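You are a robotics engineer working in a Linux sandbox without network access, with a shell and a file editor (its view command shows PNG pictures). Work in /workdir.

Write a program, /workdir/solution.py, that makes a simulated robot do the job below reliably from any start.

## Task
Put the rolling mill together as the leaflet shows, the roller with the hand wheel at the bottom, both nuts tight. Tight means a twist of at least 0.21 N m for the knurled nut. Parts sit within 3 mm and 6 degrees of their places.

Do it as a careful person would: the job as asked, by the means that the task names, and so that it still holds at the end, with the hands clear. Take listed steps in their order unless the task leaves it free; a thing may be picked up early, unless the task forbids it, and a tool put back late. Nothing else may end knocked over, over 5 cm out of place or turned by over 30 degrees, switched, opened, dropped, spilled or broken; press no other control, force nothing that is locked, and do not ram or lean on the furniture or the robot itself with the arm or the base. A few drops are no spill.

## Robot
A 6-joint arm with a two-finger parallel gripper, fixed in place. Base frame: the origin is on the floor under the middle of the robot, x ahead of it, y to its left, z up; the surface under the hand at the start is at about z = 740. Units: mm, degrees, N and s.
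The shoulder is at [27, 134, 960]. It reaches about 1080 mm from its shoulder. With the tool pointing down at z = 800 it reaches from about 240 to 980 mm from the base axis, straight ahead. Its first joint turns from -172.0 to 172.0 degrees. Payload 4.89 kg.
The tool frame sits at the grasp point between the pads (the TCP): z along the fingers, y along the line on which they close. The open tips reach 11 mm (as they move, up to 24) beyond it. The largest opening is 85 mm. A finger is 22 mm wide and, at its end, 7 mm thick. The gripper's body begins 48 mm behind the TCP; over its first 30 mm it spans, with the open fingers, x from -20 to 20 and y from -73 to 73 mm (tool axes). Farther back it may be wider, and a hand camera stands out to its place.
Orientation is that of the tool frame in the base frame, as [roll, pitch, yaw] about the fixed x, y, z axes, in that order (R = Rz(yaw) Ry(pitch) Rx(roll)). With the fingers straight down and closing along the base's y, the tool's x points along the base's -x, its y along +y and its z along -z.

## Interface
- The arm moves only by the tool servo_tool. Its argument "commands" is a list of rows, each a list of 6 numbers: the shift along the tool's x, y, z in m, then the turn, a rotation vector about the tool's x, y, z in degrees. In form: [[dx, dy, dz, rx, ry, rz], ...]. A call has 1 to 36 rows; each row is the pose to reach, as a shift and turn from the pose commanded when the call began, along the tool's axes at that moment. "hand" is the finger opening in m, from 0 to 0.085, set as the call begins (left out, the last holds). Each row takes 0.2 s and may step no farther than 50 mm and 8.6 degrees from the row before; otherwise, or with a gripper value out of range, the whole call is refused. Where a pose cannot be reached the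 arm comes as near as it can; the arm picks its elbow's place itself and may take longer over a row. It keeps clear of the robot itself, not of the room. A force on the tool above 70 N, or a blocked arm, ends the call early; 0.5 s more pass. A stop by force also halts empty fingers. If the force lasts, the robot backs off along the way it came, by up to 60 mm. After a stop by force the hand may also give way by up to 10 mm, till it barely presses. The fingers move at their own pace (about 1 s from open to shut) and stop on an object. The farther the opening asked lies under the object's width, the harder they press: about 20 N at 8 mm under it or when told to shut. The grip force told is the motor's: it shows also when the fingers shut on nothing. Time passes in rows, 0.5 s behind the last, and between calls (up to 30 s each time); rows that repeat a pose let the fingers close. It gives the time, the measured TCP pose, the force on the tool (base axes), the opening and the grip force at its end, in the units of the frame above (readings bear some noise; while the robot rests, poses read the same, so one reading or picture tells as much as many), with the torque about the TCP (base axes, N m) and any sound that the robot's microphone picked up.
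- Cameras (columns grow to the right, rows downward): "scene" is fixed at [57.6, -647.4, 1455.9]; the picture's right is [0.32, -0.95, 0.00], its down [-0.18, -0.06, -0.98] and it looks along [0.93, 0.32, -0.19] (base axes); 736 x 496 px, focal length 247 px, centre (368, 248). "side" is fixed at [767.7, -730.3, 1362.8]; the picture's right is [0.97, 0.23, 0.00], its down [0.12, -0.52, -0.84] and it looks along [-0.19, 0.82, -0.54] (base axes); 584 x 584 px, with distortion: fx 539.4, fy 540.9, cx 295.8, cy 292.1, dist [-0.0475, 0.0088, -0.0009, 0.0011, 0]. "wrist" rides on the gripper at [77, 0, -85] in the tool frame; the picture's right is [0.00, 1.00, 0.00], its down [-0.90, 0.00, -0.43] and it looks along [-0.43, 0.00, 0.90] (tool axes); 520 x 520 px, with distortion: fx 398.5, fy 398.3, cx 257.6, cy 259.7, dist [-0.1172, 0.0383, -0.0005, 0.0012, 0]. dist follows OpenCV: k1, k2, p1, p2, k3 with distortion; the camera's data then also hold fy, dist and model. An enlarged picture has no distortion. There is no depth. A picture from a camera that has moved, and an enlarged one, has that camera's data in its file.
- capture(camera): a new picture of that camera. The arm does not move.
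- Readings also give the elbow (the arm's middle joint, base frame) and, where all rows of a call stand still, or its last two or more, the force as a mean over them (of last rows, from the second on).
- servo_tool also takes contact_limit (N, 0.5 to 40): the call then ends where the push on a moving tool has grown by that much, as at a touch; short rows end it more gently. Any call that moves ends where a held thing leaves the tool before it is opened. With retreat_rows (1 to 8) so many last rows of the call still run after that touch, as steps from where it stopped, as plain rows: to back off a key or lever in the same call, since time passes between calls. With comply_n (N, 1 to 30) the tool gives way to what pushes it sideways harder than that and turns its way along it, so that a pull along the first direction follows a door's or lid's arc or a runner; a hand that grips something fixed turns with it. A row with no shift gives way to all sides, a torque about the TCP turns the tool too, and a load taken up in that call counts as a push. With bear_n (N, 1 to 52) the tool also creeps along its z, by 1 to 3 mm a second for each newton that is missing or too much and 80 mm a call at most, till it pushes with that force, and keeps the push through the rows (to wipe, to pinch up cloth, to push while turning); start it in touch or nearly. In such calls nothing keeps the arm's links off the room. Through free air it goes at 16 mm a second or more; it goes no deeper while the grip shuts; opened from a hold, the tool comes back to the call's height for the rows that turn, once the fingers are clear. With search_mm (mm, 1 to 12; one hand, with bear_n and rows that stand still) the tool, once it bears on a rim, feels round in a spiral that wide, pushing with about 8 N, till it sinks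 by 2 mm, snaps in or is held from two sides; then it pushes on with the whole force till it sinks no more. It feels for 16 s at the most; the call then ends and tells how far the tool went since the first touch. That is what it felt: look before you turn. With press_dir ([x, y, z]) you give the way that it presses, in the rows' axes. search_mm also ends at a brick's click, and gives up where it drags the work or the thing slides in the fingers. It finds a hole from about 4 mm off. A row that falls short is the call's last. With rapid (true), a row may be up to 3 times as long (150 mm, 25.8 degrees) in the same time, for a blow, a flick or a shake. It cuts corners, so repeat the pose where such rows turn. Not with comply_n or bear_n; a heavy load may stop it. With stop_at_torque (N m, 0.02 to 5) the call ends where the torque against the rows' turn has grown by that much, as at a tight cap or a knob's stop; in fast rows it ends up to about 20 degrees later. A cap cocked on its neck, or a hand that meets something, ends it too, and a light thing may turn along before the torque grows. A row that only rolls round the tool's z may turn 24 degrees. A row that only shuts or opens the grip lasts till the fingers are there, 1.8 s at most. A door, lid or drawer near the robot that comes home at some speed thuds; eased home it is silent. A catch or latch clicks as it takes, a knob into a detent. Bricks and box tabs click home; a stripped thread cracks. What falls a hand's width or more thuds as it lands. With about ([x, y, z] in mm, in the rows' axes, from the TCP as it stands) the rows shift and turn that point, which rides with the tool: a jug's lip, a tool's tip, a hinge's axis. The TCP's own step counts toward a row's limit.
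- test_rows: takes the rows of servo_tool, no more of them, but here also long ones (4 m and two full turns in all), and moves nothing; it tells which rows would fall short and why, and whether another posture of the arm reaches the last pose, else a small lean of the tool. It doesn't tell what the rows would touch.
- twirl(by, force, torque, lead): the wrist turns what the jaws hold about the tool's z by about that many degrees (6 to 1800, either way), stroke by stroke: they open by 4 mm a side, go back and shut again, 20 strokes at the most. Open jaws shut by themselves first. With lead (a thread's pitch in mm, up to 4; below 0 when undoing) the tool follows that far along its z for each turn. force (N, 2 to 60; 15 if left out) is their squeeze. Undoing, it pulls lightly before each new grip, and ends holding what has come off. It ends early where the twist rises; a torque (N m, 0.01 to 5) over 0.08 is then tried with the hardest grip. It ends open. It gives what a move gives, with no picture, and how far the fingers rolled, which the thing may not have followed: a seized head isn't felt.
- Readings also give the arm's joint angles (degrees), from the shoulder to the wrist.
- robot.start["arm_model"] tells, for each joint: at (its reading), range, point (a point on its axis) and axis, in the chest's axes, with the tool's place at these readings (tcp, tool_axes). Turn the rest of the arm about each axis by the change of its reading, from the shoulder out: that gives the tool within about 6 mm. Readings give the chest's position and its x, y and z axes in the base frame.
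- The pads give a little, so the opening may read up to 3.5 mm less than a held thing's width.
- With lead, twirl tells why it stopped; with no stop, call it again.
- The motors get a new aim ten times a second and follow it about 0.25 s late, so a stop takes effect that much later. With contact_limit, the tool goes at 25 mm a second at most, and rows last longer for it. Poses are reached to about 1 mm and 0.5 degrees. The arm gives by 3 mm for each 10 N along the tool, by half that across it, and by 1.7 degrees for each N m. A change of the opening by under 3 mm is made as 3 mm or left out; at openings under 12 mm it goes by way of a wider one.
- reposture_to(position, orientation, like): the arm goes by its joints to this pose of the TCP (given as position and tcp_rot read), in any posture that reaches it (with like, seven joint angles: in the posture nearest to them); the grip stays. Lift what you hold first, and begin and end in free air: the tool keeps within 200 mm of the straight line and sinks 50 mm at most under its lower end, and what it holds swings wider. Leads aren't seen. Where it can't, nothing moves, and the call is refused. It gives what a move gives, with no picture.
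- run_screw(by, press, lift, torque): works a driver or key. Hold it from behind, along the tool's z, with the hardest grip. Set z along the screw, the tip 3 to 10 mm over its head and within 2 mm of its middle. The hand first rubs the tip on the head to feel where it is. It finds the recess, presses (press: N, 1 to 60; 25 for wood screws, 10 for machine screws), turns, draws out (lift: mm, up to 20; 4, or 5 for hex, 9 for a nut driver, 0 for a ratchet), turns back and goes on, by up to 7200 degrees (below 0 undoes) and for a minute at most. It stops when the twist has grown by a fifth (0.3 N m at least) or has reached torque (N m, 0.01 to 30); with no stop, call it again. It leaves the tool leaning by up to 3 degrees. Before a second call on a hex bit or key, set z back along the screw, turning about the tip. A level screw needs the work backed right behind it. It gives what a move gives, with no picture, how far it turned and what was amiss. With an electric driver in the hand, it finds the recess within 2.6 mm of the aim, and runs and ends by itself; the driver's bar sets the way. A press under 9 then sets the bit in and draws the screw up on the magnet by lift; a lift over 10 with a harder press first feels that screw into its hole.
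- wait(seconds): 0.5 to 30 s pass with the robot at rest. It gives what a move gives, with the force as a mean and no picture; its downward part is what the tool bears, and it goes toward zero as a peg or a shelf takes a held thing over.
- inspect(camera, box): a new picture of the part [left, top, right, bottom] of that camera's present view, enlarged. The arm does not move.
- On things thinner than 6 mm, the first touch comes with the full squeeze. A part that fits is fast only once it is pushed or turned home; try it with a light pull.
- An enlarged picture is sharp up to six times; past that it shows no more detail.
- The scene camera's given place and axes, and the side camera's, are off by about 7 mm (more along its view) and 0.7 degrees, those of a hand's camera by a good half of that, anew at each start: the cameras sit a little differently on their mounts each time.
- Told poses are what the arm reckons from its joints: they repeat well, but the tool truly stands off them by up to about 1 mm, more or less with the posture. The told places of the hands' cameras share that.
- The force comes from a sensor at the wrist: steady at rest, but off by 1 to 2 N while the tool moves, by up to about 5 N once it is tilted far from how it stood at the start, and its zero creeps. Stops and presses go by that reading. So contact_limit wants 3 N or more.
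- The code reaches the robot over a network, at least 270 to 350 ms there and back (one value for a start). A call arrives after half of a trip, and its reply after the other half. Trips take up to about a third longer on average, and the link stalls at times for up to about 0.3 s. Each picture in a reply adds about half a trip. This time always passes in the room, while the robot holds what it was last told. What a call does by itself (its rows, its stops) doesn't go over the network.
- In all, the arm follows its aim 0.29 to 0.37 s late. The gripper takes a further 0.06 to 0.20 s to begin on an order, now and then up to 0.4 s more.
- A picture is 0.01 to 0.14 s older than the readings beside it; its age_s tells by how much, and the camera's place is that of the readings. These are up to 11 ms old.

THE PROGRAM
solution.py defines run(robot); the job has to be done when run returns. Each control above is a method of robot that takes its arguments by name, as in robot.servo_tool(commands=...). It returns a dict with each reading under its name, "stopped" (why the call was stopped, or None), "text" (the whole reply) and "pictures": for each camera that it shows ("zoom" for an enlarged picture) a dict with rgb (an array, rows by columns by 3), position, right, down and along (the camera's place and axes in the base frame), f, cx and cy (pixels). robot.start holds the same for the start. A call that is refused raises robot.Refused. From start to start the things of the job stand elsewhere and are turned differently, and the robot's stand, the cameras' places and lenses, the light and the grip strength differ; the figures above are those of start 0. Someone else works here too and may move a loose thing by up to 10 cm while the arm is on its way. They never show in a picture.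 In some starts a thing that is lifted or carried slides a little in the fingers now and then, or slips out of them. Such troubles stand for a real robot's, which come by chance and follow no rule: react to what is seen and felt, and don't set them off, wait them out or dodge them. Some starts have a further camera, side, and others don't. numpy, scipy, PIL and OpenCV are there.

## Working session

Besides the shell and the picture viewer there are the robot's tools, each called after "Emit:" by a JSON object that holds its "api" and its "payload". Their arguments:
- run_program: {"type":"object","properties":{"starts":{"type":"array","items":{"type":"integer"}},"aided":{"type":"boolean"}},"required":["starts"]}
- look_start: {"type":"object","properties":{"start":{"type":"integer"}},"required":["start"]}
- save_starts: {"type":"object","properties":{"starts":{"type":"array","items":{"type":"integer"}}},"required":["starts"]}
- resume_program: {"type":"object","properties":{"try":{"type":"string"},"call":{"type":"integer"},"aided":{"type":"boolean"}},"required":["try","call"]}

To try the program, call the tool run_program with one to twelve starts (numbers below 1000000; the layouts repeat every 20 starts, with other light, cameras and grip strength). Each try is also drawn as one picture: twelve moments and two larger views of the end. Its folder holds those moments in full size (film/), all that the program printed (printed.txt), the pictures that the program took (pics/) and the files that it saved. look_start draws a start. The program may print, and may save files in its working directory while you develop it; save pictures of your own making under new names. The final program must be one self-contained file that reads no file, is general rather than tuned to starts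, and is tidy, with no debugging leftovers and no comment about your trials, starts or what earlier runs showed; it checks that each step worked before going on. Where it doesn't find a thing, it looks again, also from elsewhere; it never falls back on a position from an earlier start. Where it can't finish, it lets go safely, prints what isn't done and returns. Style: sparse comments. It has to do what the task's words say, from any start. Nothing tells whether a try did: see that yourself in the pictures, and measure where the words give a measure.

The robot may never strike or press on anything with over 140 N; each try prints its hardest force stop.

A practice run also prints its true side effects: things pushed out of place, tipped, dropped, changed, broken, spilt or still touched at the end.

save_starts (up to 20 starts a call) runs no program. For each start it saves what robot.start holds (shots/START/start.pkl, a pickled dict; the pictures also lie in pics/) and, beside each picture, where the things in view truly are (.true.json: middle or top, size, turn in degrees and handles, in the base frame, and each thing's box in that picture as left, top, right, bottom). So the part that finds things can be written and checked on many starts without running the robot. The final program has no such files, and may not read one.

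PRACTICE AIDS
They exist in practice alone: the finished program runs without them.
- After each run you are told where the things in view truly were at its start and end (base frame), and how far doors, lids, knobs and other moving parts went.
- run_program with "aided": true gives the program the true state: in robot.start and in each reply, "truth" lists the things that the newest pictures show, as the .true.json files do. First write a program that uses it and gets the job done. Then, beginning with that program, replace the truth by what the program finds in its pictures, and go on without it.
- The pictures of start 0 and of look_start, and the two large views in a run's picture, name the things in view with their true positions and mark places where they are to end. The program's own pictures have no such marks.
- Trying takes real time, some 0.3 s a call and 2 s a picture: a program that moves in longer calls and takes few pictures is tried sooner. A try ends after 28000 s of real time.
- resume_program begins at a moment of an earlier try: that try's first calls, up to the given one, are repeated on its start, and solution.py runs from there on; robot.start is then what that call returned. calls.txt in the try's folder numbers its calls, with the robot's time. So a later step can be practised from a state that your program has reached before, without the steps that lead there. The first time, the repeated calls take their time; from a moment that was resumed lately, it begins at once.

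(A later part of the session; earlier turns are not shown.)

```bash
cd /workdir && cat src/b_models.py && cat src/c_vision.py
```

```text
# ---------------------------------------------------------------- the parts and the hand

def block_shape(height, seat_above, seat_below):
    """An H-shaped bearing block with half-round seats; its x runs along the roller."""
    r, h = 7.4, height / 2
    ys = np.r_[-11.6, -r * np.cos(np.linspace(0, np.pi, 11)), 11.6]
    pieces = [np.array([[x, y, s * (h - seat * np.sqrt(max(r * r - y * y, 0)))]
                        for x in (-10.4, 10.4) for y in pair for s, seat in ((1, seat_above), (-1, seat_below))])
              for pair in zip(ys, ys[1:])]
    pieces += [box((7.4 * sx, 10.4 * sx), (11.6 * sy, 16 * sy), (-h, h)) for sx in (-1, 1) for sy in (-1, 1)]
    return Shape(pieces, bevel=0.5, step=1.2)


def roller_shape(wheel):
    pieces = [lathe([(14.5, -30), (16.05, -28.5), (16.05, 28.5), (14.5, 30)], sides=32, axis=0),
              lathe([(7.05, -57), (7.05, 66 if wheel else 57)], axis=0)]
    if wheel:
        pieces.append(lathe([(10, 64), (26.3, 68), (26.3, 80)], sides=32, axis=0))
    return Shape(pieces)


def frame_shape():
    """The origin is on the board, amid the four posts; x runs to the hand wheel, y away from the feed table."""
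    pieces, bevels = [box((-75, 75), (-66, 46), (2, 15.6))], [2.5]
    for sx in (-1, 1):
        pieces += [box((35.05 * sx, 49 * sx), (-12.05, 12.05), (15.6, 30)),
                   lathe([(5, 15.6), (5, 56.4)], (18 * sx, -42), 16),
                   lathe([(2.5, 56.4), (2.5, 61.1), (1.5, 63)], (18 * sx, -42), 12)]
        bevels += [0.9, 0, 0]
        for sy in (-1, 1):
            top = 119.1 if sx != sy else 111
            pieces += [box((35.05 * sx, 49 * sx), (12.05 * sy, 25.95 * sy), (15.6, 101.9)),
                       lathe([(3.04, 101.9), (3.04, top - 1.6), (2, top)], (42 * sx, 19 * sy), 12)]
            bevels += [0.9, 0]
    return Shape(pieces, bevel=bevels, step=2)


def fingertip(opening):
    """How far the tips reach beyond the TCP."""
    return np.sqrt(57.5 ** 2 - (opening / 2 - 5.8) ** 2) - 33.3


def finger_pieces(opening):
    w, t = opening / 2, fingertip(opening)
    pad = [(11, -37.5), (11, -5), (9.7, -1.5), (6.5, 0)]
    back = [(6.65, -7), (11.3, -7), (13.3, -12), (13.3, -37.5), (6.65, -37.5)]
    pieces = []
    for s in (-1, 1):
        pieces.append(np.array([[sx * x, s * (w + y), t + z] for x, z in pad for y in (0, 6.65) for sx in (-1, 1)]))
        pieces.append(np.array([[x, s * (w + y), t + z] for y, z in back for x in (-7.3, 7.3)]))
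    return pieces


@functools.lru_cache(None)
def hand_shape(opening):
    w, t = opening / 2, fingertip(opening)
    knuckle = [(w + 1.5, t - 43), (w + 4, t - 38.5), (w + 12, t - 38.5), (w + 14, t - 44), (20, -80), (7, -80)]
    links = [(w + 5, t - 38), (w + 14, t - 37), (w + 30, t - 45), (63 + w / 4, -64 + w / 4), (63 + w / 4, -96), (15, -96)]
    pieces = finger_pieces(opening) + [
        box((-20, 20), (-20, 20), (-80, -48)), lathe([(32, -68), (40, -80), (40, -150)], sides=12),
        box((-57, -37), (-16, 16), (-135, -75)), box((37, 77), (-6, 6), (-112, -90)),
        apply(CAMERA, box((-15, 15), (-15, 15), (-30, 3)))]
    for s in (-1, 1):
        pieces += [np.array([[x, s * y, z] for y, z in outline for x in (-half, half)])
                   for outline, half in ((knuckle, 20), (links, 14))]
    return Shape(pieces, step=6)


class Kind:
    """A sort of part: its shape, its colour, the turns that leave it the same, and the ways it can lie."""

    def __init__(self, name, shape, colour, twins, rests=(np.eye(4),), axis=None):
        self.name, self.shape, self.colour, self.rests, self.axis = name, shape, colour, rests, axis
        self.twins = [np.eye(4)] + [turn(a, 180) for a in twins]
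        self.low, self.high = shape.corners.min(0), shape.corners.max(0)
        self.radius = np.linalg.norm(shape.corners, axis=1).max()


CAMERA = shift(77, 0, -84.6) @ turn(Z, 90) @ turn(X, -25.5)
BLOCK_RESTS = [np.eye(4), turn(Y, 90), turn(X, 90), turn(X, 180)]
FRAME = Kind('mill frame', frame_shape(), 'blue', ())
SADDLE = Kind('bronze saddle', block_shape(18, 1, 0), 'gold', [Z], BLOCK_RESTS)
SPRING = Kind('spring block', block_shape(33, 1, 1), 'red', [X, Y, Z], BLOCK_RESTS[:3])
PRESSURE = Kind('pressure block', block_shape(20, 0, 1), 'black', [Z], BLOCK_RESTS)
PLAIN = Kind('plain roller', roller_shape(True), 'black', (), axis=X)
PATTERN = Kind('pattern roller', roller_shape(False), 'gold', [Z], axis=X)
YOKE = Kind('mill yoke', Shape(
    [box((-52, 52), (-27, 27), (-5, 5))],
    [(x, y, 5 * s, 3.5, s) for x in (-42, 42) for y in (-19, 19) for s in (-1, 1)]
    + [(0, 0, 5 * s, 14, s) for s in (-1, 1)], 0.2), 'blue', [X, Y, Z])
FEED = Kind('feed table', Shape(
    [box((-30, 30), (-18, 18), (-4, 4))],
    [(x, 0, 4 * s, 3.1, s) for x in (-18, 18) for s in (-1, 1)], 0.4), 'steel', [X, Y, Z])
NUT = Kind('knurled nut', Shape(
    [lathe([(13.2, -4), (13.85, -3.2), (13.85, 6.6), (13.2, 7.5)], sides=32), lathe([(8.5, -7.5), (8.5, -4)])],
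    [(0, 0, 7.5 * s, 3.3, s) for s in (-1, 1)], step=1.2), 'steel', (), [np.eye(4), turn(X, 90), turn(X, 180)], Z)
BLOCKS = (SADDLE, SPRING, PRESSURE)

# The leaflet's steps, with each part's place in the frame.
STEPS = [(SADDLE, (-42, 0, 39)), (SADDLE, (42, 0, 39)), (PLAIN, (0, 0, 47.6)),
         (SPRING, (-42, 0, 64.5)), (SPRING, (42, 0, 64.5)), (PATTERN, (0, 0, 80.6)),
         (PRESSURE, (-42, 0, 91)), (PRESSURE, (42, 0, 91)), (YOKE, (0, 0, 107)),
         (NUT, (-42, 19, 119.5)), (NUT, (42, -19, 119.5)), (FEED, (0, -42, 60.4))]


# ---------------------------------------------------------------- fitting models to pictures

class View:
    """An undistorted picture; `told` is the camera pose that came with it."""

    def __init__(self, picture, mount=np.eye(4), opening=85.0):
        self.rgb, self.f = picture['rgb'], picture['f']
        self.centre = np.array([picture['cx'], picture['cy']]) - 0.5
        axes = np.array([picture['right'], picture['down'], picture['along']], float).T
        self.told = pose(Rotation.from_matrix(axes).as_matrix(), picture['position'])
        self.camera, self.opening = self.told @ mount, opening
        self.size = np.array(self.rgb.shape[1::-1])
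        self.tones, self.blurs = np.log(self.rgb.astype(np.float32) + 14), {}

    def pixels(self, points):
        return points[:, :2] / np.maximum(points[:, 2:], 1) * self.f + self.centre

    def project(self, points):
        return self.pixels(apply(inv(self.camera), np.atleast_2d(points)))

    def rays(self, uv):
        uv = np.atleast_2d(uv)
        return np.c_[(uv - self.centre) / self.f, np.ones(len(uv))] @ self.camera[:3, :3].T

    def on_level(self, uv, z):
        rays, eye = self.rays(uv), self.camera[:3, 3]
        return eye + rays * (z - eye[2]) / np.minimum(rays[:, 2:], -1e-3)

    def inside(self, uv, margin=2):
        return np.all((uv > margin) & (uv < self.size - 1 - margin), axis=-1)

    def sample(self, uv, blur):
        if blur not in self.blurs:
            self.blurs[blur] = cv2.GaussianBlur(self.tones, (0, 0), blur)
        flat = uv.reshape(len(uv), -1, 2).astype(np.float32)
        values = cv2.remap(self.blurs[blur], flat, None, cv2.INTER_LINEAR, borderMode=cv2.BORDER_REPLICATE)
        return values.reshape(uv.shape[:-1] + (3,))


class Matches:
    """Pairs a shape's visible edge points with picture edges up to `reach` mm away."""

    def __init__(self, view, shape, T, reach, blockers=()):
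        C = inv(view.camera) @ T
        i, p, rim = shape.outline(inv(C)[:3, 3])
        q = apply(C, p)
        keep = view.inside(view.pixels(q), 4) & (q[:, 2] > 20)
        for other, B in blockers:
            k = np.flatnonzero(keep)
            B = inv(B) @ view.camera
            keep[k] = ~other.hides(B[:3, 3], apply(B, q[k]), grow=0.4)
        self.view, self.index, self.p, self.rim, q = view, i[keep], p[keep], rim[keep], q[keep]
        self.count = len(q)
        self.line, self.weight, self.offset = np.zeros((self.count, 3)), np.zeros(self.count), np.zeros(self.count)
        if not self.count:
            return
        self.mm = np.median(q[:, 2]) / view.f
        uv = view.pixels(q)
        along = view.pixels(q + 0.1 * shape.t[self.index] @ C[:3, :3].T) - uv
        length = np.linalg.norm(along, axis=1) * self.mm / 0.1
        along = unit(along)
        normal = along[:, ::-1] * [-1, 1]
        stride = 2.0 ** np.clip(np.round(np.log2(reach / self.mm / 7)), -0.5, 3)
        n = int(max(reach / self.mm, 2.5) / stride) + 2
        s = np.arange(-n, n + 1) * stride
        beside = np.array([-1.5, 0, 1.5]) * max(stride, 0.4 / self.mm)
        grid = uv[:, None, None] + s[:, None, None] * normal[:, None, None] + beside[:, None] * along[:, None, None]
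        profile = view.sample(grid, max(0.7, 0.6 * stride)).mean(2)
        slope = np.linalg.norm(profile[:, 2:] - profile[:, :-2], axis=2)
        a, b, c = slope[:, :-2], slope[:, 1:-1], slope[:, 2:]
        merit = np.sqrt(b) * np.exp(-(s[2:-2] / s[-1]) ** 2 * 1.2) * ((b > a) & (b >= c))
        best = np.arange(self.count), merit.argmax(1)
        a, b, c = a[best], b[best], c[best]
        found = s[2:-2][best[1]] + stride * np.clip(0.5 * (c - a) / np.maximum(2 * b - a - c, 1e-6), -0.5, 0.5)
        hit = uv + found[:, None] * normal
        self.line = np.c_[normal, -np.sum(normal * (hit - view.centre), 1) / view.f]
        self.offset = found * self.mm
        self.weight = (np.clip((b - 0.03) / 0.12, 0, 1) * (merit[best] > 0) * np.minimum(length, 1)
                       * np.where(self.rim, 1, 0.5))
        self.length = np.minimum(length, 1) * np.where(self.rim, 1, 0.5)

    def misses(self, C):
        """How far in mm each point lies off its edge, with the shape at C in the camera's frame."""
        q = apply(C, self.p)
        return np.sum(q * self.line, 1) / q[:, 2] * self.mm * self.view.f

    def support(self):
        """The length of edge that is borne out by the picture, and the length that is in view."""
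        if not self.count:
            return 0.0, 0.0
        return np.sum(self.weight * np.exp(-(self.offset / max(0.4, 0.9 * self.mm)) ** 2)), self.length.sum()


def fit(shape, T, views, reaches=(4, 2.5, 1.5, 0.8, 0.6), slack=(30, 30, 30, 30, 30, 30), blockers=None, anchor=None):
    """Refines a pose; `slack` is how far it may stray from `anchor` along and about its own axes.

    Returns the pose and the share of its edges that the pictures bear out.
    """
    anchor = T if anchor is None else anchor
    stiff = 1 / np.asarray(slack, float) ** 2
    blockers = blockers or (lambda view: ())
    for reach in reaches:
        matches = [m for m in (Matches(v, shape, T, reach, blockers(v)) for v in views) if m.count]
        for _ in range(4):
            H, g = np.diag(stiff), stiff * untwist(inv(anchor) @ T)
            for m in matches:
                C = inv(m.view.camera) @ T
                q, miss = apply(C, m.p), m.misses(C)
                n = m.line @ C[:3, :3] * (m.mm * m.view.f / q[:, 2:])
                J = np.c_[n, np.radians(np.cross(m.p, n))]
                spread = max(0.35 * reach, 0.5 * m.mm)
                w = m.weight / (1 + (miss / spread) ** 2) ** 2 / (3 * spread) ** 2
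                H, g = H + J.T @ (J * w[:, None]), g + J.T @ (miss * w)
            T = T @ twist(-np.linalg.solve(H, g))
    good, seen = np.sum([Matches(v, shape, T, 0.8, blockers(v)).support() for v in views], axis=0)
    return T, good / max(seen, 25)
```

```bash
cd /workdir && cat dev.py && cat tools.py && cat explore_lib.py && cat solution.py
```

```text
import pickle, json, glob, time, cv2, numpy as np
from core import *
from tools import mont
np.set_printoptions(precision=2,suppress=True,linewidth=170)
def draw(view,items,scale=1,reach=0.8,gain=1.0):
    im=np.clip(255*(view.rgb[:,:,::-1]/255.)**(1/gain),0,255).astype(np.uint8)
    im=cv2.resize(im,None,fx=scale,fy=scale,interpolation=cv2.INTER_CUBIC)
    for it in items:
        shape,T=it[:2]
        m=Matches(view,shape,T,reach,it[2] if len(it)>2 else ())
        if not m.count: continue
        uv=view.project(apply(T,m.p))
        for (u,v),w,o in zip(uv,m.weight,m.offset):
            col=(0,255,0) if w>0.2 and abs(o)<max(0.35,0.8*m.mm) else (255,0,255)
            cv2.circle(im,(int(((u+.5)*scale-.5)*16),int(((v+.5)*scale-.5)*16)),14,col,-1,cv2.LINE_AA,4)
    return im
def loadpic(base):
    d=json.load(open(base+'.json')); d['rgb']=cv2.imread(base+'.png')[:,:,::-1].copy(); return d

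from scipy.spatial import cKDTree
def dimfit(build,P,free,T,pics,mount,fitmount=True,reaches=(3,2,1.5,1,.8,.6,.5,.5),groups=None,arm=(0.35,0.05),inhand=False,blockers=None,fixT=False,creases=0.3):
    P=dict(P); groups=groups or list(range(len(pics))); G=max(groups)+1
    E=[np.eye(4) for _ in range(G)]; views=[View(p) for p in pics]; nP=len(free); P0=dict(P)
    for reach in reaches:
        S=build(P); D=[]
        for k in free:
            S2=build(dict(P,**{k:P[k]+2e-3}))
            _,j=cKDTree(np.c_[S2.p,S2.n1+S2.n2]).query(np.c_[S.p,S.n1+S.n2]); d=(S2.p[j]-S.p)/2e-3; d[np.abs(d).max(1)>4]=0; D.append(d)
        D=np.array(D).reshape(nP,len(S.p),3)
        for v,g in zip(views,groups): v.camera=v.told@E[g]@mount
        ms=[Matches(v,S,T,reach,blockers(v) if blockers else ()) for v in views]
        n=nP+12+6*G; x=np.zeros(n)
        for it in range(4):
            H=np.zeros((n,n)); b=np.zeros(n)
            pri=np.r_[np.full(nP,3.),np.full(6,1e-4 if fixT else 50.),[5,5,5,.6,.6,.6] if fitmount else [1e-4]*6,np.tile([arm[0]]*3+[arm[1]]*3,G)]
            cur=np.r_[[P[k]-P0[k] for k in free],np.zeros(6),untwist(mount) if fitmount else np.zeros(6),np.hstack([untwist(e) for e in E])]
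            H+=np.diag(1/pri**2); b+=(cur+x)/pri**2
            for m,g in zip(ms,groups):
                if not m.count: continue
                C=inv(m.view.camera)@T; q=apply(C,m.p); k=m.mm*m.view.f/q[:,2:]; nc=m.line*k; no=nc@C[:3,:3]
                J=np.zeros((m.count,n)); J[:,:nP]=np.einsum('pnk,nk->np',D[:,m.index],no)
                J[:,nP:nP+6]=np.c_[no,np.radians(np.cross(m.p,no))]
                Jc=-np.c_[nc,np.radians(np.cross(q,nc))]; J[:,nP+6:nP+12]=Jc; J[:,nP+12+6*g:nP+18+6*g]=Jc
                r=m.misses(C)+J@x; sp=max(.35*reach,.5*m.mm); w=m.weight/(1+(r/sp)**2)**2/(2*sp)**2*np.where(m.rim,1,creases)
                H+=J.T@(J*w[:,None]); b+=J.T@(r*w)
            x-=np.linalg.solve(H,b)
        for i,k in enumerate(free): P[k]+=x[i]
        T=T@twist(x[nP:nP+6]); mount=mount@twist(x[nP+6:nP+12]); E=[e@twist(x[nP+12+6*g:nP+18+6*g]) for g,e in enumerate(E)]
    sd=np.sqrt(np.diag(np.linalg.inv(H)))
    print({k:f'{P[k]:.2f}±{s:.2f}' for k,s in zip(free,sd)}); print('mount',untwist(mount),sd[nP+6:nP+12]); print('T',untwist(T)); print('E',np.array([untwist(e) for e in E]).tolist() if 0 else np.abs([untwist(e) for e in E]).max(0))
    for v,g in zip(views,groups): v.camera=v.told@E[g]@mount
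    return P,T,mount,views,build(P)
import sys, cv2, numpy as np
def mont(files,out,n=3,size=None,rot=False):
    ims=[]
    for f in files:
        im=cv2.imread(f) if isinstance(f,str) else f
        if rot: im=im[::-1,::-1]
        s=size or max(im.shape[:2])
        k=s/max(im.shape[:2])
        im=cv2.resize(im,None,fx=k,fy=k,interpolation=cv2.INTER_CUBIC if k>1 else cv2.INTER_AREA)
        c=np.zeros((s,s,3),np.uint8); c[:im.shape[0],:im.shape[1]]=im[:s,:s]
        if isinstance(f,str): cv2.putText(c,f.split('/')[-1][:-4],(4,14),0,0.5,(0,255,255),1)
        ims.append(c)
    while len(ims)%n: ims.append(np.zeros_like(ims[0]))
    cv2.imwrite(out,np.vstack([np.hstack(ims[i:i+n]) for i in range(0,len(ims),n)]))
if __name__=='__main__':
    mont(sys.argv[4:],sys.argv[1],int(sys.argv[2]),int(sys.argv[3]))
import numpy as np, cv2, pickle
from scipy.spatial.transform import Rotation as Rot

def pose(r):
    return np.array(r['position'],float), Rot.from_euler('xyz', r['tcp_rot'], degrees=True).as_matrix()

class A:
    def __init__(s, robot):
        s.r=robot; s.p,s.R=pose(robot.start); s.log={}
    def go(s,p,R,hand=None,**kw):
        d=s.R.T@(np.array(p)-s.p); rv=Rot.from_matrix(s.R.T@R).as_rotvec(degrees=True)
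        n=int(max(1,np.ceil(np.linalg.norm(d)/40),np.ceil(np.linalg.norm(rv)/8)))
        rows=[list(d*k/n/1000)+list(rv*k/n) for k in range(1,n+1)]
        rows+= [rows[-1]]*2
        if hand is not None: kw['hand']=hand/1000
        r=s.r.servo_tool(commands=rows,**kw)
        s.p=np.array(p,float); s.R=R
        pp,RR=pose(r)
        print('go',np.round(p,1),'err',np.round(pp-p,1),np.round(Rot.from_matrix(RR@R.T).as_rotvec(degrees=True),2),r['stopped'],r['joint angles'],r['contact_force'])
        s.last=r
        if r['stopped'] or np.linalg.norm(pp-p)>3: s.p,s.R=pp,RR; print(r['text'])
        return r
    def cap(s,name):
        r=s.r.capture(camera='wrist'); s.pic=r['pictures']['wrist']; s.log[name]=dict(s.pic,tool=pose(s.last)); return s.pic
    def zoom(s,name,X,half):
        c=s.pic; d=np.array(X)-c['position']; z=d@c['along']; x=d@c['right']/z; y=d@c['down']/z
        r2=x*x+y*y; k=1+c['dist'][0]*r2+c['dist'][1]*r2*r2
        u=c['cx']+c['f']*x*k; v=c['cy']+c['f']*y*k; h=half*c['f']/z
        u=np.clip(u,h,520-h); v=np.clip(v,h,520-h)
        r=s.r.inspect(camera='wrist',box=[int(u-h),int(v-h),int(u+h),int(v+h)])
        s.log[name]=dict(r['pictures']['zoom'],tool=pose(s.last))
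        cv2.imwrite(f'z_{name}.png',r['pictures']['zoom']['rgb'][:,:,::-1])
    def save(s): pickle.dump(s.log,open('log.pkl','wb'))

Rtc=np.array([[0,1,0],[-.9026,0,-.4305],[-.4305,0,.9026]]).T
def camlook(tgt,az,el,dist,lift=12):
    # camera looks toward azimuth az, down by el; target shows `lift` degrees off the picture's middle, away from the fingers
    az=np.radians(az); h=np.array([np.cos(az),np.sin(az),0]); Z=np.array([0,0,1.])
    e=np.radians(el); pos=np.array(tgt,float)-dist*(h*np.cos(e)-Z*np.sin(e))
    e=np.radians(el-lift); a=h*np.cos(e)-Z*np.sin(e)
    right=np.cross(Z,h); down=np.cross(a,right)
    R=np.array([right,down,a]).T@Rtc.T
    return pos-R@np.array([77,0,-85]),R
import numpy as np, cv2, pickle
from scipy.spatial.transform import Rotation as Rot

def pose(r):
    return np.array(r['position'],float), Rot.from_euler('xyz', r['tcp_rot'], degrees=True).as_matrix()

class A:
    def __init__(s, robot):
        s.r=robot; s.p,s.R=pose(robot.start); s.log={}
    def go(s,p,R,hand=None,**kw):
        d=s.R.T@(np.array(p)-s.p); rv=Rot.from_matrix(s.R.T@R).as_rotvec(degrees=True)
        n=int(max(1,np.ceil(np.linalg.norm(d)/40),np.ceil(np.linalg.norm(rv)/8)))
        rows=[list(d*k/n/1000)+list(rv*k/n) for k in range(1,n+1)]
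        rows+= [rows[-1]]*2
        if hand is not None: kw['hand']=hand/1000
        r=s.r.servo_tool(commands=rows,**kw)
        s.p=np.array(p,float); s.R=R
        pp,RR=pose(r)
        print('go',np.round(p,1),'err',np.round(pp-p,1),np.round(Rot.from_matrix(RR@R.T).as_rotvec(degrees=True),2),r['stopped'],r['joint angles'],r['contact_force'])
        s.last=r
        if r['stopped'] or np.linalg.norm(pp-p)>3: s.p,s.R=pp,RR; print(r['text'])
        return r
    def cap(s,name):
        r=s.r.capture(camera='wrist'); s.pic=r['pictures']['wrist']; s.log[name]=dict(s.pic,tool=pose(s.last)); return s.pic
    def zoom(s,name,X,half):
        c=s.pic; d=np.array(X)-c['position']; z=d@c['along']; x=d@c['right']/z; y=d@c['down']/z
        r2=x*x+y*y; k=1+c['dist'][0]*r2+c['dist'][1]*r2*r2
        u=c['cx']+c['f']*x*k; v=c['cy']+c['f']*y*k; h=half*c['f']/z
        u=np.clip(u,h,520-h); v=np.clip(v,h,520-h)
        r=s.r.inspect(camera='wrist',box=[int(u-h),int(v-h),int(u+h),int(v+h)])
        s.log[name]=dict(r['pictures']['zoom'],tool=pose(s.last))
        cv2.imwrite(f'z_{name}.png',r['pictures']['zoom']['rgb'][:,:,::-1])
    def save(s): pickle.dump(s.log,open('log.pkl','wb'))

Rtc=np.array([[0,1,0],[-.9026,0,-.4305],[-.4305,0,.9026]]).T
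def camlook(tgt,az,el,dist,lift=12):
    # camera looks toward azimuth az, down by el; target shows `lift` degrees off the picture's middle, away from the fingers
    az=np.radians(az); h=np.array([np.cos(az),np.sin(az),0]); Z=np.array([0,0,1.])
    e=np.radians(el); pos=np.array(tgt,float)-dist*(h*np.cos(e)-Z*np.sin(e))
    e=np.radians(el-lift); a=h*np.cos(e)-Z*np.sin(e)
    right=np.cross(Z,h); down=np.cross(a,right)
    R=np.array([right,down,a]).T@Rtc.T
    return pos-R@np.array([77,0,-85]),R
import time
def zoomcam(robot,c,cam,X,half,name,log):
    d=np.array(X)-c['position']; z=d@c['along']; u=c['cx']+c['f']*(d@c['right'])/z; v=c['cy']+c['f']*(d@c['down'])/z; h=half*c['f']/z
    t=time.time(); r=robot.inspect(camera=cam,box=[int(u-h),int(v-h),int(u+h),int(v+h)]); print('inspect',cam,time.time()-t)
    cv2.imwrite(f'z_{name}.png',r['pictures']['zoom']['rgb'][:,:,::-1]); log[name]=r['pictures']['zoom']
def down(yaw): return Rot.from_euler('xyz',[180,0,180+yaw],degrees=True).as_matrix()
def run(robot):
    a=A(robot); side=robot.start['pictures']['side']
    al=np.array(side['along']); az=np.degrees(np.arctan2(al[1],al[0])); print(side['position'],az)
    P=np.array([640,-120,960.])
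    def rel(tag):
        t=time.time(); r=robot.wait(seconds=0.5); t1=time.time(); p,R=pose(r); 
        c=robot.inspect(camera='wrist',box=[0,0,520,520])['pictures']['zoom']; t2=time.time()
        Rc=np.array([c['right'],c['down'],c['along']]).T
        print(tag,'wait',round(t1-t,2),'insp',round(t2-t1,2),np.round(R.T@(c['position']-p),2),np.round(Rot.from_matrix(R.T@Rc).as_euler('xyz',degrees=True),2),'moved',np.round(p-pose(a.last)[0],2),r['opening'],c['f'],c['cx'],c['cy'])
        a.log['w_'+tag]=dict(c,tool=(p,R),opening=r['opening'])
        return p,R
    for tag,yaw,hand in [('x85',az,85),('x50',az,50),('x21',az,21),('y21',az-90,21),('y85',az-90,85)]:
        t=time.time(); a.go(P,down(yaw),hand=hand); print('move',time.time()-t,a.last['time'])
        robot.wait(seconds=1)
        p,R=rel(tag)
        zoomcam(robot,side,'side',P+[0,0,70],130,'g_'+tag,a.log); a.log['g_'+tag]['tool']=(p,R)
    # pick a nut and show it
    N=np.array([692,-31,756.])
    a.go(N+[0,0,100],down(az-90),hand=45); a.go(N+[0,0,22],down(az-90)); rel('nut0')
    a.go(N+[0,0,22],down(az-90),hand=15); print(robot.wait(seconds=1)['text'])
    a.go(N+[0,0,150],down(az-90)); rel('nut1')
    a.go(P,down(az)); 
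    R=Rot.from_rotvec(-np.array(side['right'])*0.75).as_matrix()@down(az)
    a.go(P,R); p,R=rel('nut2')
    zoomcam(robot,side,'side',P+R[:,2]*15,45,'nut_side',a.log); a.log['nut_side']['tool']=(p,R)
    a.save()
```

View /workdir/start0/pics/000_side.png

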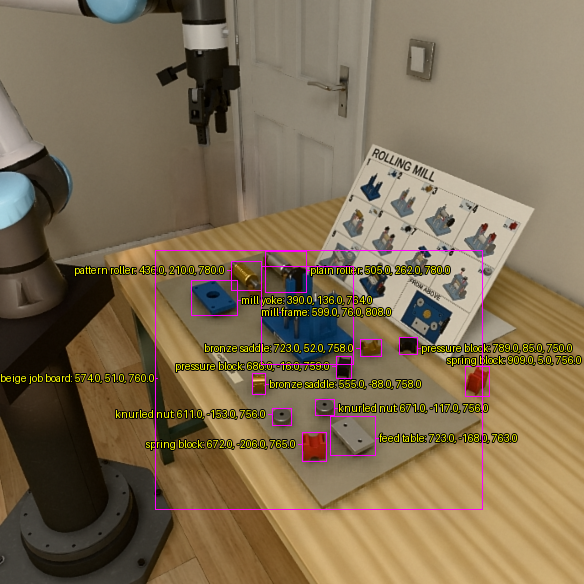

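```bash
cd /workdir && cat tmp/truth.txt | head -120; ls shots/1 shots/1/pics; python3 -c "
import pickle
s=pickle.load(open('shots/1/start.pkl','rb'))
for k,v in s.items():
    if k=='pictures':
        for c,p in v.items(): print(c,{a:(b if a!='rgb' else b.shape) for a,b in p.items()})
    else: print(k,v)
"; ls runs/003_start1 runs/003_start1/pics runs/004_start1
```

```text
===== 0 [383.3, 218.1, 1075.7] [180.0, 0.1, -180.0] [13.9, -16.8, 0.0, 114.0, 97.3, 90.0, 13.9] [0.1, 0.0, 960.1] [1.0, 0.0, 0.0] {'scene': ((496, 736), 246.6), 'wrist': ((520, 520), 398.5), 'side': ((584, 584), 539.4)}
   bronze saddle [555.0, -88.0, 758.0] [21.0, 32.0, 18.0] 17.0 0 [749.0, 767.0] 
   bronze saddle [723.0, 52.0, 758.0] [21.0, 32.0, 18.0] 114.0 0 [749.0, 767.0] 
   spring block [672.0, -206.0, 765.0] [21.0, 32.0, 33.0] -72.0 0 [749.0, 782.0] 
   spring block [909.0, 5.0, 756.0] [21.0, 32.0, 33.0] 149.0 0 [740.0, 773.0] 
   pressure block [686.0, -16.0, 759.0] [21.0, 32.0, 20.0] 0.0 0 [749.0, 769.0] 
   pressure block [789.0, 85.0, 750.0] [21.0, 32.0, 20.0] -86.0 90 [740.0, 761.0] 
   plain roller [505.0, 262.0, 780.0] [56.0, 56.0, 137.0] -136.0 90 [752.0, 808.0] 
   pattern roller [436.0, 210.0, 780.0] [31.0, 31.0, 114.0] -135.0 90 [764.0, 796.0] 
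   mill yoke [390.0, 136.0, 764.0] [104.0, 54.0, 10.0] -45.0 0 [759.0, 769.0] 
   feed table [723.0, -168.0, 763.0] [60.0, 36.0, 8.0] -45.0 0 [759.0, 767.0] 
   knurled nut [611.0, -153.0, 756.0] [28.0, 28.0, 15.0] -60.0 0 [749.0, 764.0] 
   knurled nut [671.0, -117.0, 756.0] [28.0, 28.0, 15.0] -45.0 0 [749.0, 764.0] 
   mill frame [599.0, 76.0, 808.0] [150.0, 112.0, 119.0] -45.0 0 [749.0, 868.0] 
   beige job board [574.0, 51.0, 760.0] [660.0, 300.0, 41.0] -45.0 0 [740.0, 781.0] 
===== 1 [505.6, 171.4, 1091.5] [-180.0, 0.1, -179.9] [4.8, -4.1, 0.0, 101.5, 97.4, 90.0, 4.7] [-0.1, -0.0, 959.9] [1.0, 0.0, 0.0] {'scene': ((496, 736), 303.4), 'wrist': ((520, 520), 398.5), 'side': ((584, 584), 616.7)}
   bronze saddle [797.0, -110.0, 758.0] [21.0, 32.0, 18.0] 50.0 0 [749.0, 767.0] 
   bronze saddle [677.0, 258.0, 749.0] [21.0, 32.0, 18.0] 63.0 0 [740.0, 758.0] 
   spring block [565.0, 32.0, 765.0] [21.0, 32.0, 33.0] -146.0 0 [749.0, 782.0] 
   spring block [864.0, 81.0, 750.0] [21.0, 32.0, 33.0] -174.0 90 [740.0, 761.0] 
   pressure block [606.0, -36.0, 759.0] [21.0, 32.0, 20.0] 46.0 0 [749.0, 769.0] 
   pressure block [820.0, -17.0, 759.0] [21.0, 32.0, 20.0] -173.0 0 [749.0, 769.0] 
   plain roller [505.0, 333.0, 780.0] [56.0, 56.0, 137.0] -136.0 90 [752.0, 808.0] 
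   pattern roller [436.0, 281.0, 780.0] [31.0, 31.0, 114.0] -135.0 90 [764.0, 796.0] 
   mill yoke [390.0, 206.0, 764.0] [104.0, 54.0, 10.0] -45.0 0 [759.0, 769.0] 
   feed table [723.0, -98.0, 763.0] [60.0, 36.0, 8.0] -45.0 0 [759.0, 767.0] 
   knurled nut [692.0, -31.0, 756.0] [28.0, 28.0, 15.0] -8.0 0 [749.0, 764.0] 
   knurled nut [695.0, -145.0, 756.0] [28.0, 28.0, 15.0] -85.0 0 [749.0, 764.0] 
   mill frame [599.0, 146.0, 808.0] [150.0, 112.0, 119.0] -45.0 0 [749.0, 868.0] 
   beige job board [574.0, 122.0, 760.0] [660.0, 300.0, 41.0] -45.0 0 [740.0, 781.0] 
   rolling mill leaflet [801.0, 324.0, 873.0] [420.0, 193.0, 265.0] -46.0 0 [740.0, 1005.0] 
===== 2 [561.1, 71.5, 1007.1] [-180.0, -0.1, -179.9] [-7.3, 2.8, 0.0, 107.4, 110.1, 90.0, -7.3] [-0.1, -0.1, 960.1] [1.0, 0.0004, 0.0] {'scene': ((496, 736), 331.0), 'wrist': ((520, 520), 398.5), 'side': ((584, 584), 739.1)}
   bronze saddle [524.0, -405.0, 757.0] [21.0, 32.0, 18.0] 24.0 27 [740.0, 773.0] 
   bronze saddle [736.0, -35.0, 758.0] [21.0, 32.0, 18.0] 161.0 0 [749.0, 767.0] 
   spring block [476.0, -287.0, 765.0] [21.0, 32.0, 33.0] -71.0 0 [749.0, 782.0] 
   spring block [734.0, -389.0, 765.0] [21.0, 32.0, 33.0] 166.0 0 [749.0, 782.0] 
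   pressure block [524.0, -151.0, 759.0] [21.0, 32.0, 20.0] -5.0 0 [749.0, 769.0] 
   pressure block [758.0, -326.0, 755.0] [21.0, 32.0, 20.0] -63.0 16 [740.0, 770.0] 
   plain roller [692.0, 129.0, 780.0] [56.0, 56.0, 137.0] 179.0 90 [752.0, 808.0] 
   pattern roller [607.0, 140.0, 780.0] [31.0, 31.0, 114.0] -180.0 90 [764.0, 796.0] 
   mill yoke [522.0, 120.0, 764.0] [104.0, 54.0, 10.0] -90.0 0 [759.0, 769.0] 
   feed table [542.0, -330.0, 763.0] [60.0, 36.0, 8.0] -90.0 0 [759.0, 767.0] 
   knurled nut [427.0, -185.0, 754.0] [28.0, 28.0, 15.0] -93.0 90 [736.0, 771.0] 
   knurled nut [455.0, -236.0, 756.0] [28.0, 28.0, 15.0] -163.0 0 [749.0, 764.0] 
   mill frame [627.0, -70.0, 808.0] [150.0, 112.0, 119.0] -90.0 0 [749.0, 868.0] 
   beige job board [592.0, -70.0, 760.0] [660.0, 300.0, 41.0] -90.0 0 [740.0, 781.0] 
   rolling mill leaflet [883.0, -48.0, 873.0] [420.0, 193.0, 265.0] -93.0 0 [740.0, 1005.0] 
===== 3 [375.9, -322.9, 1008.8] [180.0, 0.1, 179.9] [-62.9, -5.1, 0.0, 114.8, 109.8, 89.9, -62.8] [0.1, -0.1, 960.0] [1.0, 0.0, 0.0] {'scene': ((496, 736), 276.3), 'wrist': ((520, 520), 398.5), 'side': ((584, 584), 739.1)}
   bronze saddle [773.0, -204.0, 758.0] [21.0, 32.0, 18.0] 139.0 0 [749.0, 767.0] 
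   bronze saddle [746.0, 64.0, 758.0] [21.0, 32.0, 18.0] 95.0 0 [749.0, 767.0] 
   spring block [740.0, -57.0, 765.0] [21.0, 32.0, 33.0] 57.0 0 [749.0, 782.0] 
   spring block [755.0, 163.0, 761.0] [21.0, 32.0, 33.0] 116.0 22 [740.0, 782.0] 
   pressure block [537.0, 25.0, 759.0] [21.0, 32.0, 20.0] -125.0 0 [749.0, 769.0] 
   pressure block [834.0, -20.0, 759.0] [21.0, 32.0, 20.0] 92.0 0 [749.0, 769.0] 
   plain roller [540.0, 297.0, 780.0] [56.0, 56.0, 137.0] -136.0 90 [752.0, 808.0] 
   pattern roller [472.0, 245.0, 780.0] [31.0, 31.0, 114.0] -135.0 90 [764.0, 796.0] 
   mill yoke [426.0, 171.0, 764.0] [104.0, 54.0, 10.0] -45.0 0 [759.0, 769.0] 
   feed table [758.0, -133.0, 763.0] [60.0, 36.0, 8.0] -45.0 0 [759.0, 767.0] 
   knurled nut [598.0, -37.0, 756.0] [28.0, 28.0, 15.0] -173.0 0 [749.0, 764.0] 
   knurled nut [702.0, -186.0, 756.0] [28.0, 28.0, 15.0] 127.0 0 [749.0, 764.0] 
===== 4 [372.7, 314.6, 1087.0] [-180.0, 0.0, -180.0] [27.6, -8.9, 0.0, 106.4, 97.4, 90.0, 27.6] [-0.1, 0.1, 959.9] [1.0, 0.0, 0.0] {'scene': ((496, 736), 246.6), 'wrist': ((520, 520), 398.5), 'side': ((584, 584), 739.1)}
   bronze saddle [523.0, 67.0, 758.0] [21.0, 32.0, 18.0] 178.0 0 [749.0, 767.0] 
   bronze saddle [684.0, 239.0, 755.0] [21.0, 32.0, 18.0] 167.0 19 [740.0, 770.0] 
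   spring block [486.0, -55.0, 750.0] [21.0, 32.0, 33.0] -31.0 90 [740.0, 761.0] 
   spring block [849.0, 7.0, 765.0] [21.0, 32.0, 33.0] 105.0 0 [749.0, 782.0] 
   pressure block [795.0, -121.0, 759.0] [21.0, 32.0, 20.0] -59.0 0 [749.0, 769.0] 
   pressure block [718.0, 151.0, 759.0] [21.0, 32.0, 20.0] -141.0 0 [749.0, 769.0] 
   plain roller [505.0, 333.0, 780.0] [56.0, 56.0, 137.0] -136.0 90 [752.0, 808.0] 
   pattern roller [436.0, 281.0, 780.0] [31.0, 31.0, 114.0] -135.0 90 [764.0, 796.0] 
   mill yoke [390.0, 206.0, 764.0] [104.0, 54.0, 10.0] -45.0 0 [759.0, 769.0] 
   feed table [723.0, -98.0, 763.0] [60.0, 36.0, 8.0] -45.0 0 [759.0, 767.0] 
   knurled nut [658.0, -57.0, 756.0] [28.0, 28.0, 15.0] 5.0 0 [749.0, 764.0] 
   knurled nut [653.0, -151.0, 756.0] [28.0, 28.0, 15.0] 173.0 0 [749.0, 764.0] 
   mill frame [599.0, 146.0, 808.0] [150.0, 112.0, 119.0] -45.0 0 [749.0, 868.0] 
   beige job board [574.0, 122.0, 760.0] [660.0, 300.0, 41.0] -45.0 0 [740.0, 781.0] 
===== 5 [439.0, -209.9, 1079.3] [-179.8, 0.0, -179.9] [-46.9, -10.3, 0.0, 108.7, 98.5, 90.2, -46.9] [0.1, 0.3, 960.0] [1.0, 0.0, 0.0] {'scene': ((496, 736), 285.1), 'wrist': ((520, 520), 398.5), 'side': ((584, 584), 739.1)}
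   bronze saddle [950.0, -189.0, 756.0] [21.0, 32.0, 18.0] 76.0 25 [740.0, 773.0] 
   bronze saddle [809.0, -4.0, 758.0] [21.0, 32.0, 18.0] 116.0 0 [749.0, 767.0] 
   spring block [581.0, -91.0, 765.0] [21.0, 32.0, 33.0] 90.0 0 [749.0, 782.0] 
   spring block [884.0, -1.0, 765.0] [21.0, 32.0, 33.0] -141.0 0 [749.0, 782.0] 
   pressure block [718.0, -103.0, 759.0] [21.0, 32.0, 20.0] -124.0 0 [749.0, 769.0] 
   pressure block [871.0, 49.0, 755.0] [21.0, 32.0, 20.0] -35.0 22 [740.0, 770.0] 
   plain roller [611.0, 227.0, 780.0] [56.0, 56.0, 137.0] -136.0 90 [752.0, 808.0] 
   pattern roller [542.0, 175.0, 780.0] [31.0, 31.0, 114.0] -135.0 90 [764.0, 796.0] 
   mill yoke [496.0, 100.0, 764.0] [104.0, 54.0, 10.0] -45.0 0 [759.0, 769.0] 
   feed table [829.0, -204.0, 763.0] [60.0, 36.0, 8.0] -45.0 0 [759.0, 767.0] 
   knurled nut [728.0, -173.0, 756.0] [28.0, 28.0, 15.0] 165.0 0 [749.0, 764.0] 
   knurled nut [746.0, -250.0, 756.0] [28.0, 28.0, 15.0] 41.0 0 [749.0, 764.0] 
===== 6 [560.4, 12.0, 1047.9] [-180.0, -0.1, 180.0] [-14.2, 0.3, 0.0, 103.7, 103.9, 90.0, -14.2] [-0.1, -0.1, 959.9] [1.0, 0.0, 0.0] {'scene': ((496, 736), 282.7), 'wrist': ((520, 520), 398.5), 'side': ((584, 584), 583.2)}
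   bronze saddle [663.0, -91.0, 758.0] [21.0, 32.0, 18.0] 81.0 0 [749.0, 767.0] 
   bronze saddle [1044.0, -51.0, 755.0] [21.0, 32.0, 18.0] 178.0 20 [740.0, 770.0] 
   spring block [882.0, -277.0, 765.0] [21.0, 32.0, 33.0] 142.0 0 [749.0, 782.0] 
   spring block [917.0, 35.0, 765.0] [21.0, 32.0, 33.0] -95.0 0 [749.0, 782.0] 
   pressure block [790.0, -175.0, 759.0] [21.0, 32.0, 20.0] 40.0 0 [749.0, 769.0] 
   pressure block [933.0, -45.0, 759.0] [21.0, 32.0, 20.0] -56.0 0 [749.0, 769.0] 
   plain roller [681.0, 227.0, 780.0] [56.0, 56.0, 137.0] -136.0 90 [752.0, 808.0] 
   pattern roller [613.0, 175.0, 780.0] [31.0, 31.0, 114.0] -135.0 90 [764.0, 796.0] 
   mill yoke [567.0, 100.0, 764.0] [104.0, 54.0, 10.0] -45.0 0 [759.0, 769.0] 
   feed table [899.0, -204.0, 763.0] [60.0, 36.0, 8.0] -45.0 0 [759.0, 767.0] 
   knurled nut [842.0, -93.0, 756.0] [28.0, 28.0, 15.0] 40.0 0 [749.0, 764.0] 
   knurled nut [844.0, -251.0, 756.0] [28.0, 28.0, 15.0] 57.0 0 [749.0, 764.0] 
   mill frame [776.0, 40.0, 808.0] [150.0, 112.0, 119.0] -45.0 0 [749.0, 868.0] 
   beige job board [751.0, 16.0, 760.0] [660.0, 300.0, 41.0] -45.0 0 [740.0, 781.0] 
===== 7 [354.7, -515.1, 1053.3] [180.0, 0.0, 180.0] [-73.3, 12.8, 0.0, 88.8, 101.6, 90.0, -73.3] [0.1, 0.1, 960.0] [1.0, 0.0, 0.0] {'scene': ((496, 736), 332.4), 'wrist': ((520, 520), 398.5), 'side': ((584, 584), 731.1)}
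   bronze saddle [294.0, -487.0, 758.0] [21.0, 32.0, 18.0] 61.0 0 [749.0, 767.0] 
   bronze saddle [616.0, -666.0, 750.0] [21.0, 32.0, 18.0] 18.0 90 [740.0, 761.0] 
   spring block [334.0, -610.0, 765.0] [21.0, 32.0, 33.0] 89.0 0 [749.0, 782.0] 
   spring block [615.0, -601.0, 756.0] [21.0, 32.0, 33.0] -80.0 0 [740.0, 773.0] 
   pressure block [310.0, -804.0, 759.0] [21.0, 32.0, 20.0] 120.0 0 [749.0, 769.0] 
   pressure block [666.0, -767.0, 750.0] [21.0, 32.0, 20.0] 131.0 0 [740.0, 760.0] 
   plain roller [542.0, -322.0, 780.0] [56.0, 56.0, 137.0] 179.0 90 [752.0, 808.0] 
   pattern roller [457.0, -310.0, 780.0] [31.0, 31.0, 114.0] -180.0 90 [764.0, 796.0] 
   mill yoke [372.0, -330.0, 764.0] [104.0, 54.0, 10.0] -90.0 0 [759.0, 769.0] 
   feed table [392.0, -780.0, 763.0] [60.0, 36.0, 8.0] -90.0 0 [759.0, 767.0] 
   knurled nut [365.0, -662.0, 756.0] [28.0, 28.0, 15.0] -45.0 0 [749.0, 764.0] 
   knurled nut [336.0, -732.0, 756.0] [28.0, 28.0, 15.0] -102.0 0 [749.0, 764.0] 
   mill frame [477.0, -520.0, 808.0] [150.0, 112.0, 119.0] -90.0 0 [749.0, 868.0] 
   beige job board [442.0, -520.0, 760.0] [660.0, 300.0, 41.0] -90.0 0 [740.0, 781.0] 
   rolling mill leaflet [742.0, -520.0, 873.0] [420.0, 193.0, 265.0] -90.0 0 [740.0, 1005.0] 
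===== 8 [429.6, 428.5, 1089.3] [-180.0, 0.0, -180.0] [35.5, 8.2, 0.0, 89.0, 97.2, 90.0, 35.5] [-0.2, 0.2, 960.0] [1.0, 0.0, 0.0] {'scene': ((496, 736), 340.6), 'wrist': ((520, 520), 398.5), 'side': ((584, 584), 567.3)}
shots/1:
pics
start.pkl

shots/1/pics:
000_scene.json
000_scene.png
000_scene.true.json
000_side.json
000_side.png
000_side.true.json
000_wrist.json
000_wrist.png
000_wrist.true.json
stopped None
text time: 0.0
position: [505.6, 171.4, 1091.5]
tcp_rot: [-180.0, 0.1, -179.9]
contact_force: [0.0, 0.0, 0.0]
torque: [0.0, 0.0, 0.0]
opening: 85.2
grasp_force: 0.1
joint angles: [4.8, -4.1, 0.0, 101.5, 97.4, 90.0, 4.7]
elbow: [28.9, 4.0, 1384.0]
chest position: [-0.1, -0.0, 959.9]
chest axes: [[1.0, 0.0, 0.0], [0.0, 1.0, 0.0], [0.0, 0.0, 1.0]]
time 0.0
position [505.6, 171.4, 1091.5]
tcp_rot [-180.0, 0.1, -179.9]
contact_force [0.0, 0.0, 0.0]
torque [0.0, 0.0, 0.0]
opening 85.2
grasp_force 0.1
joint angles [4.8, -4.1, 0.0, 101.5, 97.4, 90.0, 4.7]
elbow [28.9, 4.0, 1384.0]
chest position [-0.1, -0.0, 959.9]
chest axes [[1.0, 0.0, 0.0], [0.0, 1.0, 0.0], [0.0, 0.0, 1.0]]
scene {'position': array([ 401.5,  643.4, 1293. ]), 'right': array([-0.976 , -0.2179,  0.    ]), 'down': array([-0.119 ,  0.533 , -0.8377]), 'along': array([ 0.1826, -0.8176, -0.5461]), 'f': 303.4, 'cx': 368.0, 'cy': 248.0, 'age_s': 0.081, 'rgb': (496, 736, 3)}
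wrist {'position': array([ 428.2,  171.5, 1176.1]), 'right': array([-7.0e-04,  1.0e+00,  1.9e-03]), 'down': array([ 9.019e-01, -3.000e-04,  4.320e-01]), 'along': array([ 0.432 ,  0.0021, -0.9019]), 'f': 398.5, 'cx': 257.6, 'cy': 259.7, 'fy': 398.3, 'dist': array([-0.1172,  0.0383, -0.0005,  0.0012,  0.    ]), 'model': 'radial', 'age_s': 0.094, 'rgb': (520, 520, 3)}
side {'position': array([ 831.1, -419.2, 1537.2]), 'right': array([0.9063, 0.4227, 0.    ]), 'down': array([ 0.3248, -0.6964, -0.64  ]), 'along': array([-0.2705,  0.58  , -0.7684]), 'f': 616.7, 'cx': 295.8, 'cy': 292.1, 'fy': 618.4, 'dist': array([-0.0475,  0.0088, -0.0009,  0.0011,  0.    ]), 'model': 'radial', 'age_s': 0.069, 'rgb': (584, 584, 3)}
arm_model {'at': [4.75, -4.14, 0.0, 101.54, 97.45, 90.02, 4.69], 'range': [[-170.0, 170.0], [-95.0, 112.0], [0.0, 0.0], [2.0, 164.0], [-66.0, 273.0], [-170.0, 170.0], [-175.0, 175.0]], 'point': [[60.0, 0.0, 0.0], [48.6, 137.5, 0.0], [48.6, 137.5, 0.0], [28.8, 4.4, 423.9], [416.2, 36.6, 373.4], [405.7, 163.2, 373.4], [505.5, 171.5, 273.5]], 'axis': [[0.0, 0.0, 1.0], [-0.0828, 0.9966, 0.0], [0.0, 0.0, 0.0], [-0.0828, 0.9966, 0.0], [0.0828, -0.9966, 0.0], [-0.9966, -0.0828, -0.0009], [0.0009, -0.0002, -1.0]], 'slides': [False, False, False, False, False, False, False], 'tcp': [505.6, 171.4, 131.5], 'tool_axes': [[-1.0, -0.0011, -0.0009], [-0.0011, 1.0, -0.0002], [0.0009, -0.0002, -1.0]]}
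runs/003_start1:
calls.txt
film
film.png
log.pkl
pics
printed.txt
solution.py
z_frame_diag.png
z_frame_front-1.png
z_frame_front.png
z_frame_front1.png
z_frame_left.png
z_frame_right-1.png
z_frame_right.png
z_frame_right1.png
z_frame_top-1.png
z_frame_top.png
z_frame_top1.png
z_leaf0.png
z_leaf1.png
z_leaf2.png
z_leaf3.png
z_leaf4.png
z_leaf5.png

runs/003_start1/pics:
000_scene.json
000_scene.png
000_side.json
000_side.png
000_wrist.json
000_wrist.png
002_wrist.json
002_wrist.png
003_zoom.json
003_zoom.png
004_zoom.json
004_zoom.png
005_zoom.json
005_zoom.png
006_zoom.json
006_zoom.png
007_zoom.json
007_zoom.png
009_zoom.json
009_zoom.png
011_wrist.json
011_wrist.png
012_zoom.json
012_zoom.png
013_zoom.json
013_zoom.png
014_zoom.json
014_zoom.png
017_wrist.json
017_wrist.png
018_zoom.json
018_zoom.png
019_zoom.json
019_zoom.png
020_zoom.json
020_zoom.png
023_wrist.json
023_wrist.png
024_zoom.json
024_zoom.png
025_zoom.json
025_zoom.png
026_zoom.json
026_zoom.png
029_wrist.json
029_wrist.png
030_zoom.json
030_zoom.png
033_wrist.json
033_wrist.png
034_zoom.json
034_zoom.png

runs/004_start1:
calls.txt
film
film.png
log.pkl
pics
printed.txt
solution.py
z_feed_a.png
z_feed_b.png
z_feed_top.png
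z_nut_a.png
z_nut_b.png
z_nut_top.png
z_pat_a.png
z_pat_b.png
z_pat_top.png
z_plain_a.png
z_plain_b.png
z_plain_top.png
z_prs_a.png
z_prs_b.png
z_prs_top.png
z_sad_a.png
z_sad_b.png
z_sad_top.png
z_sprL_a.png
z_sprL_b.png
z_sprL_top.png
z_spr_a.png
z_spr_b.png
z_spr_top.png
z_yoke_a.png
z_yoke_b.png
z_yoke_top.png
```

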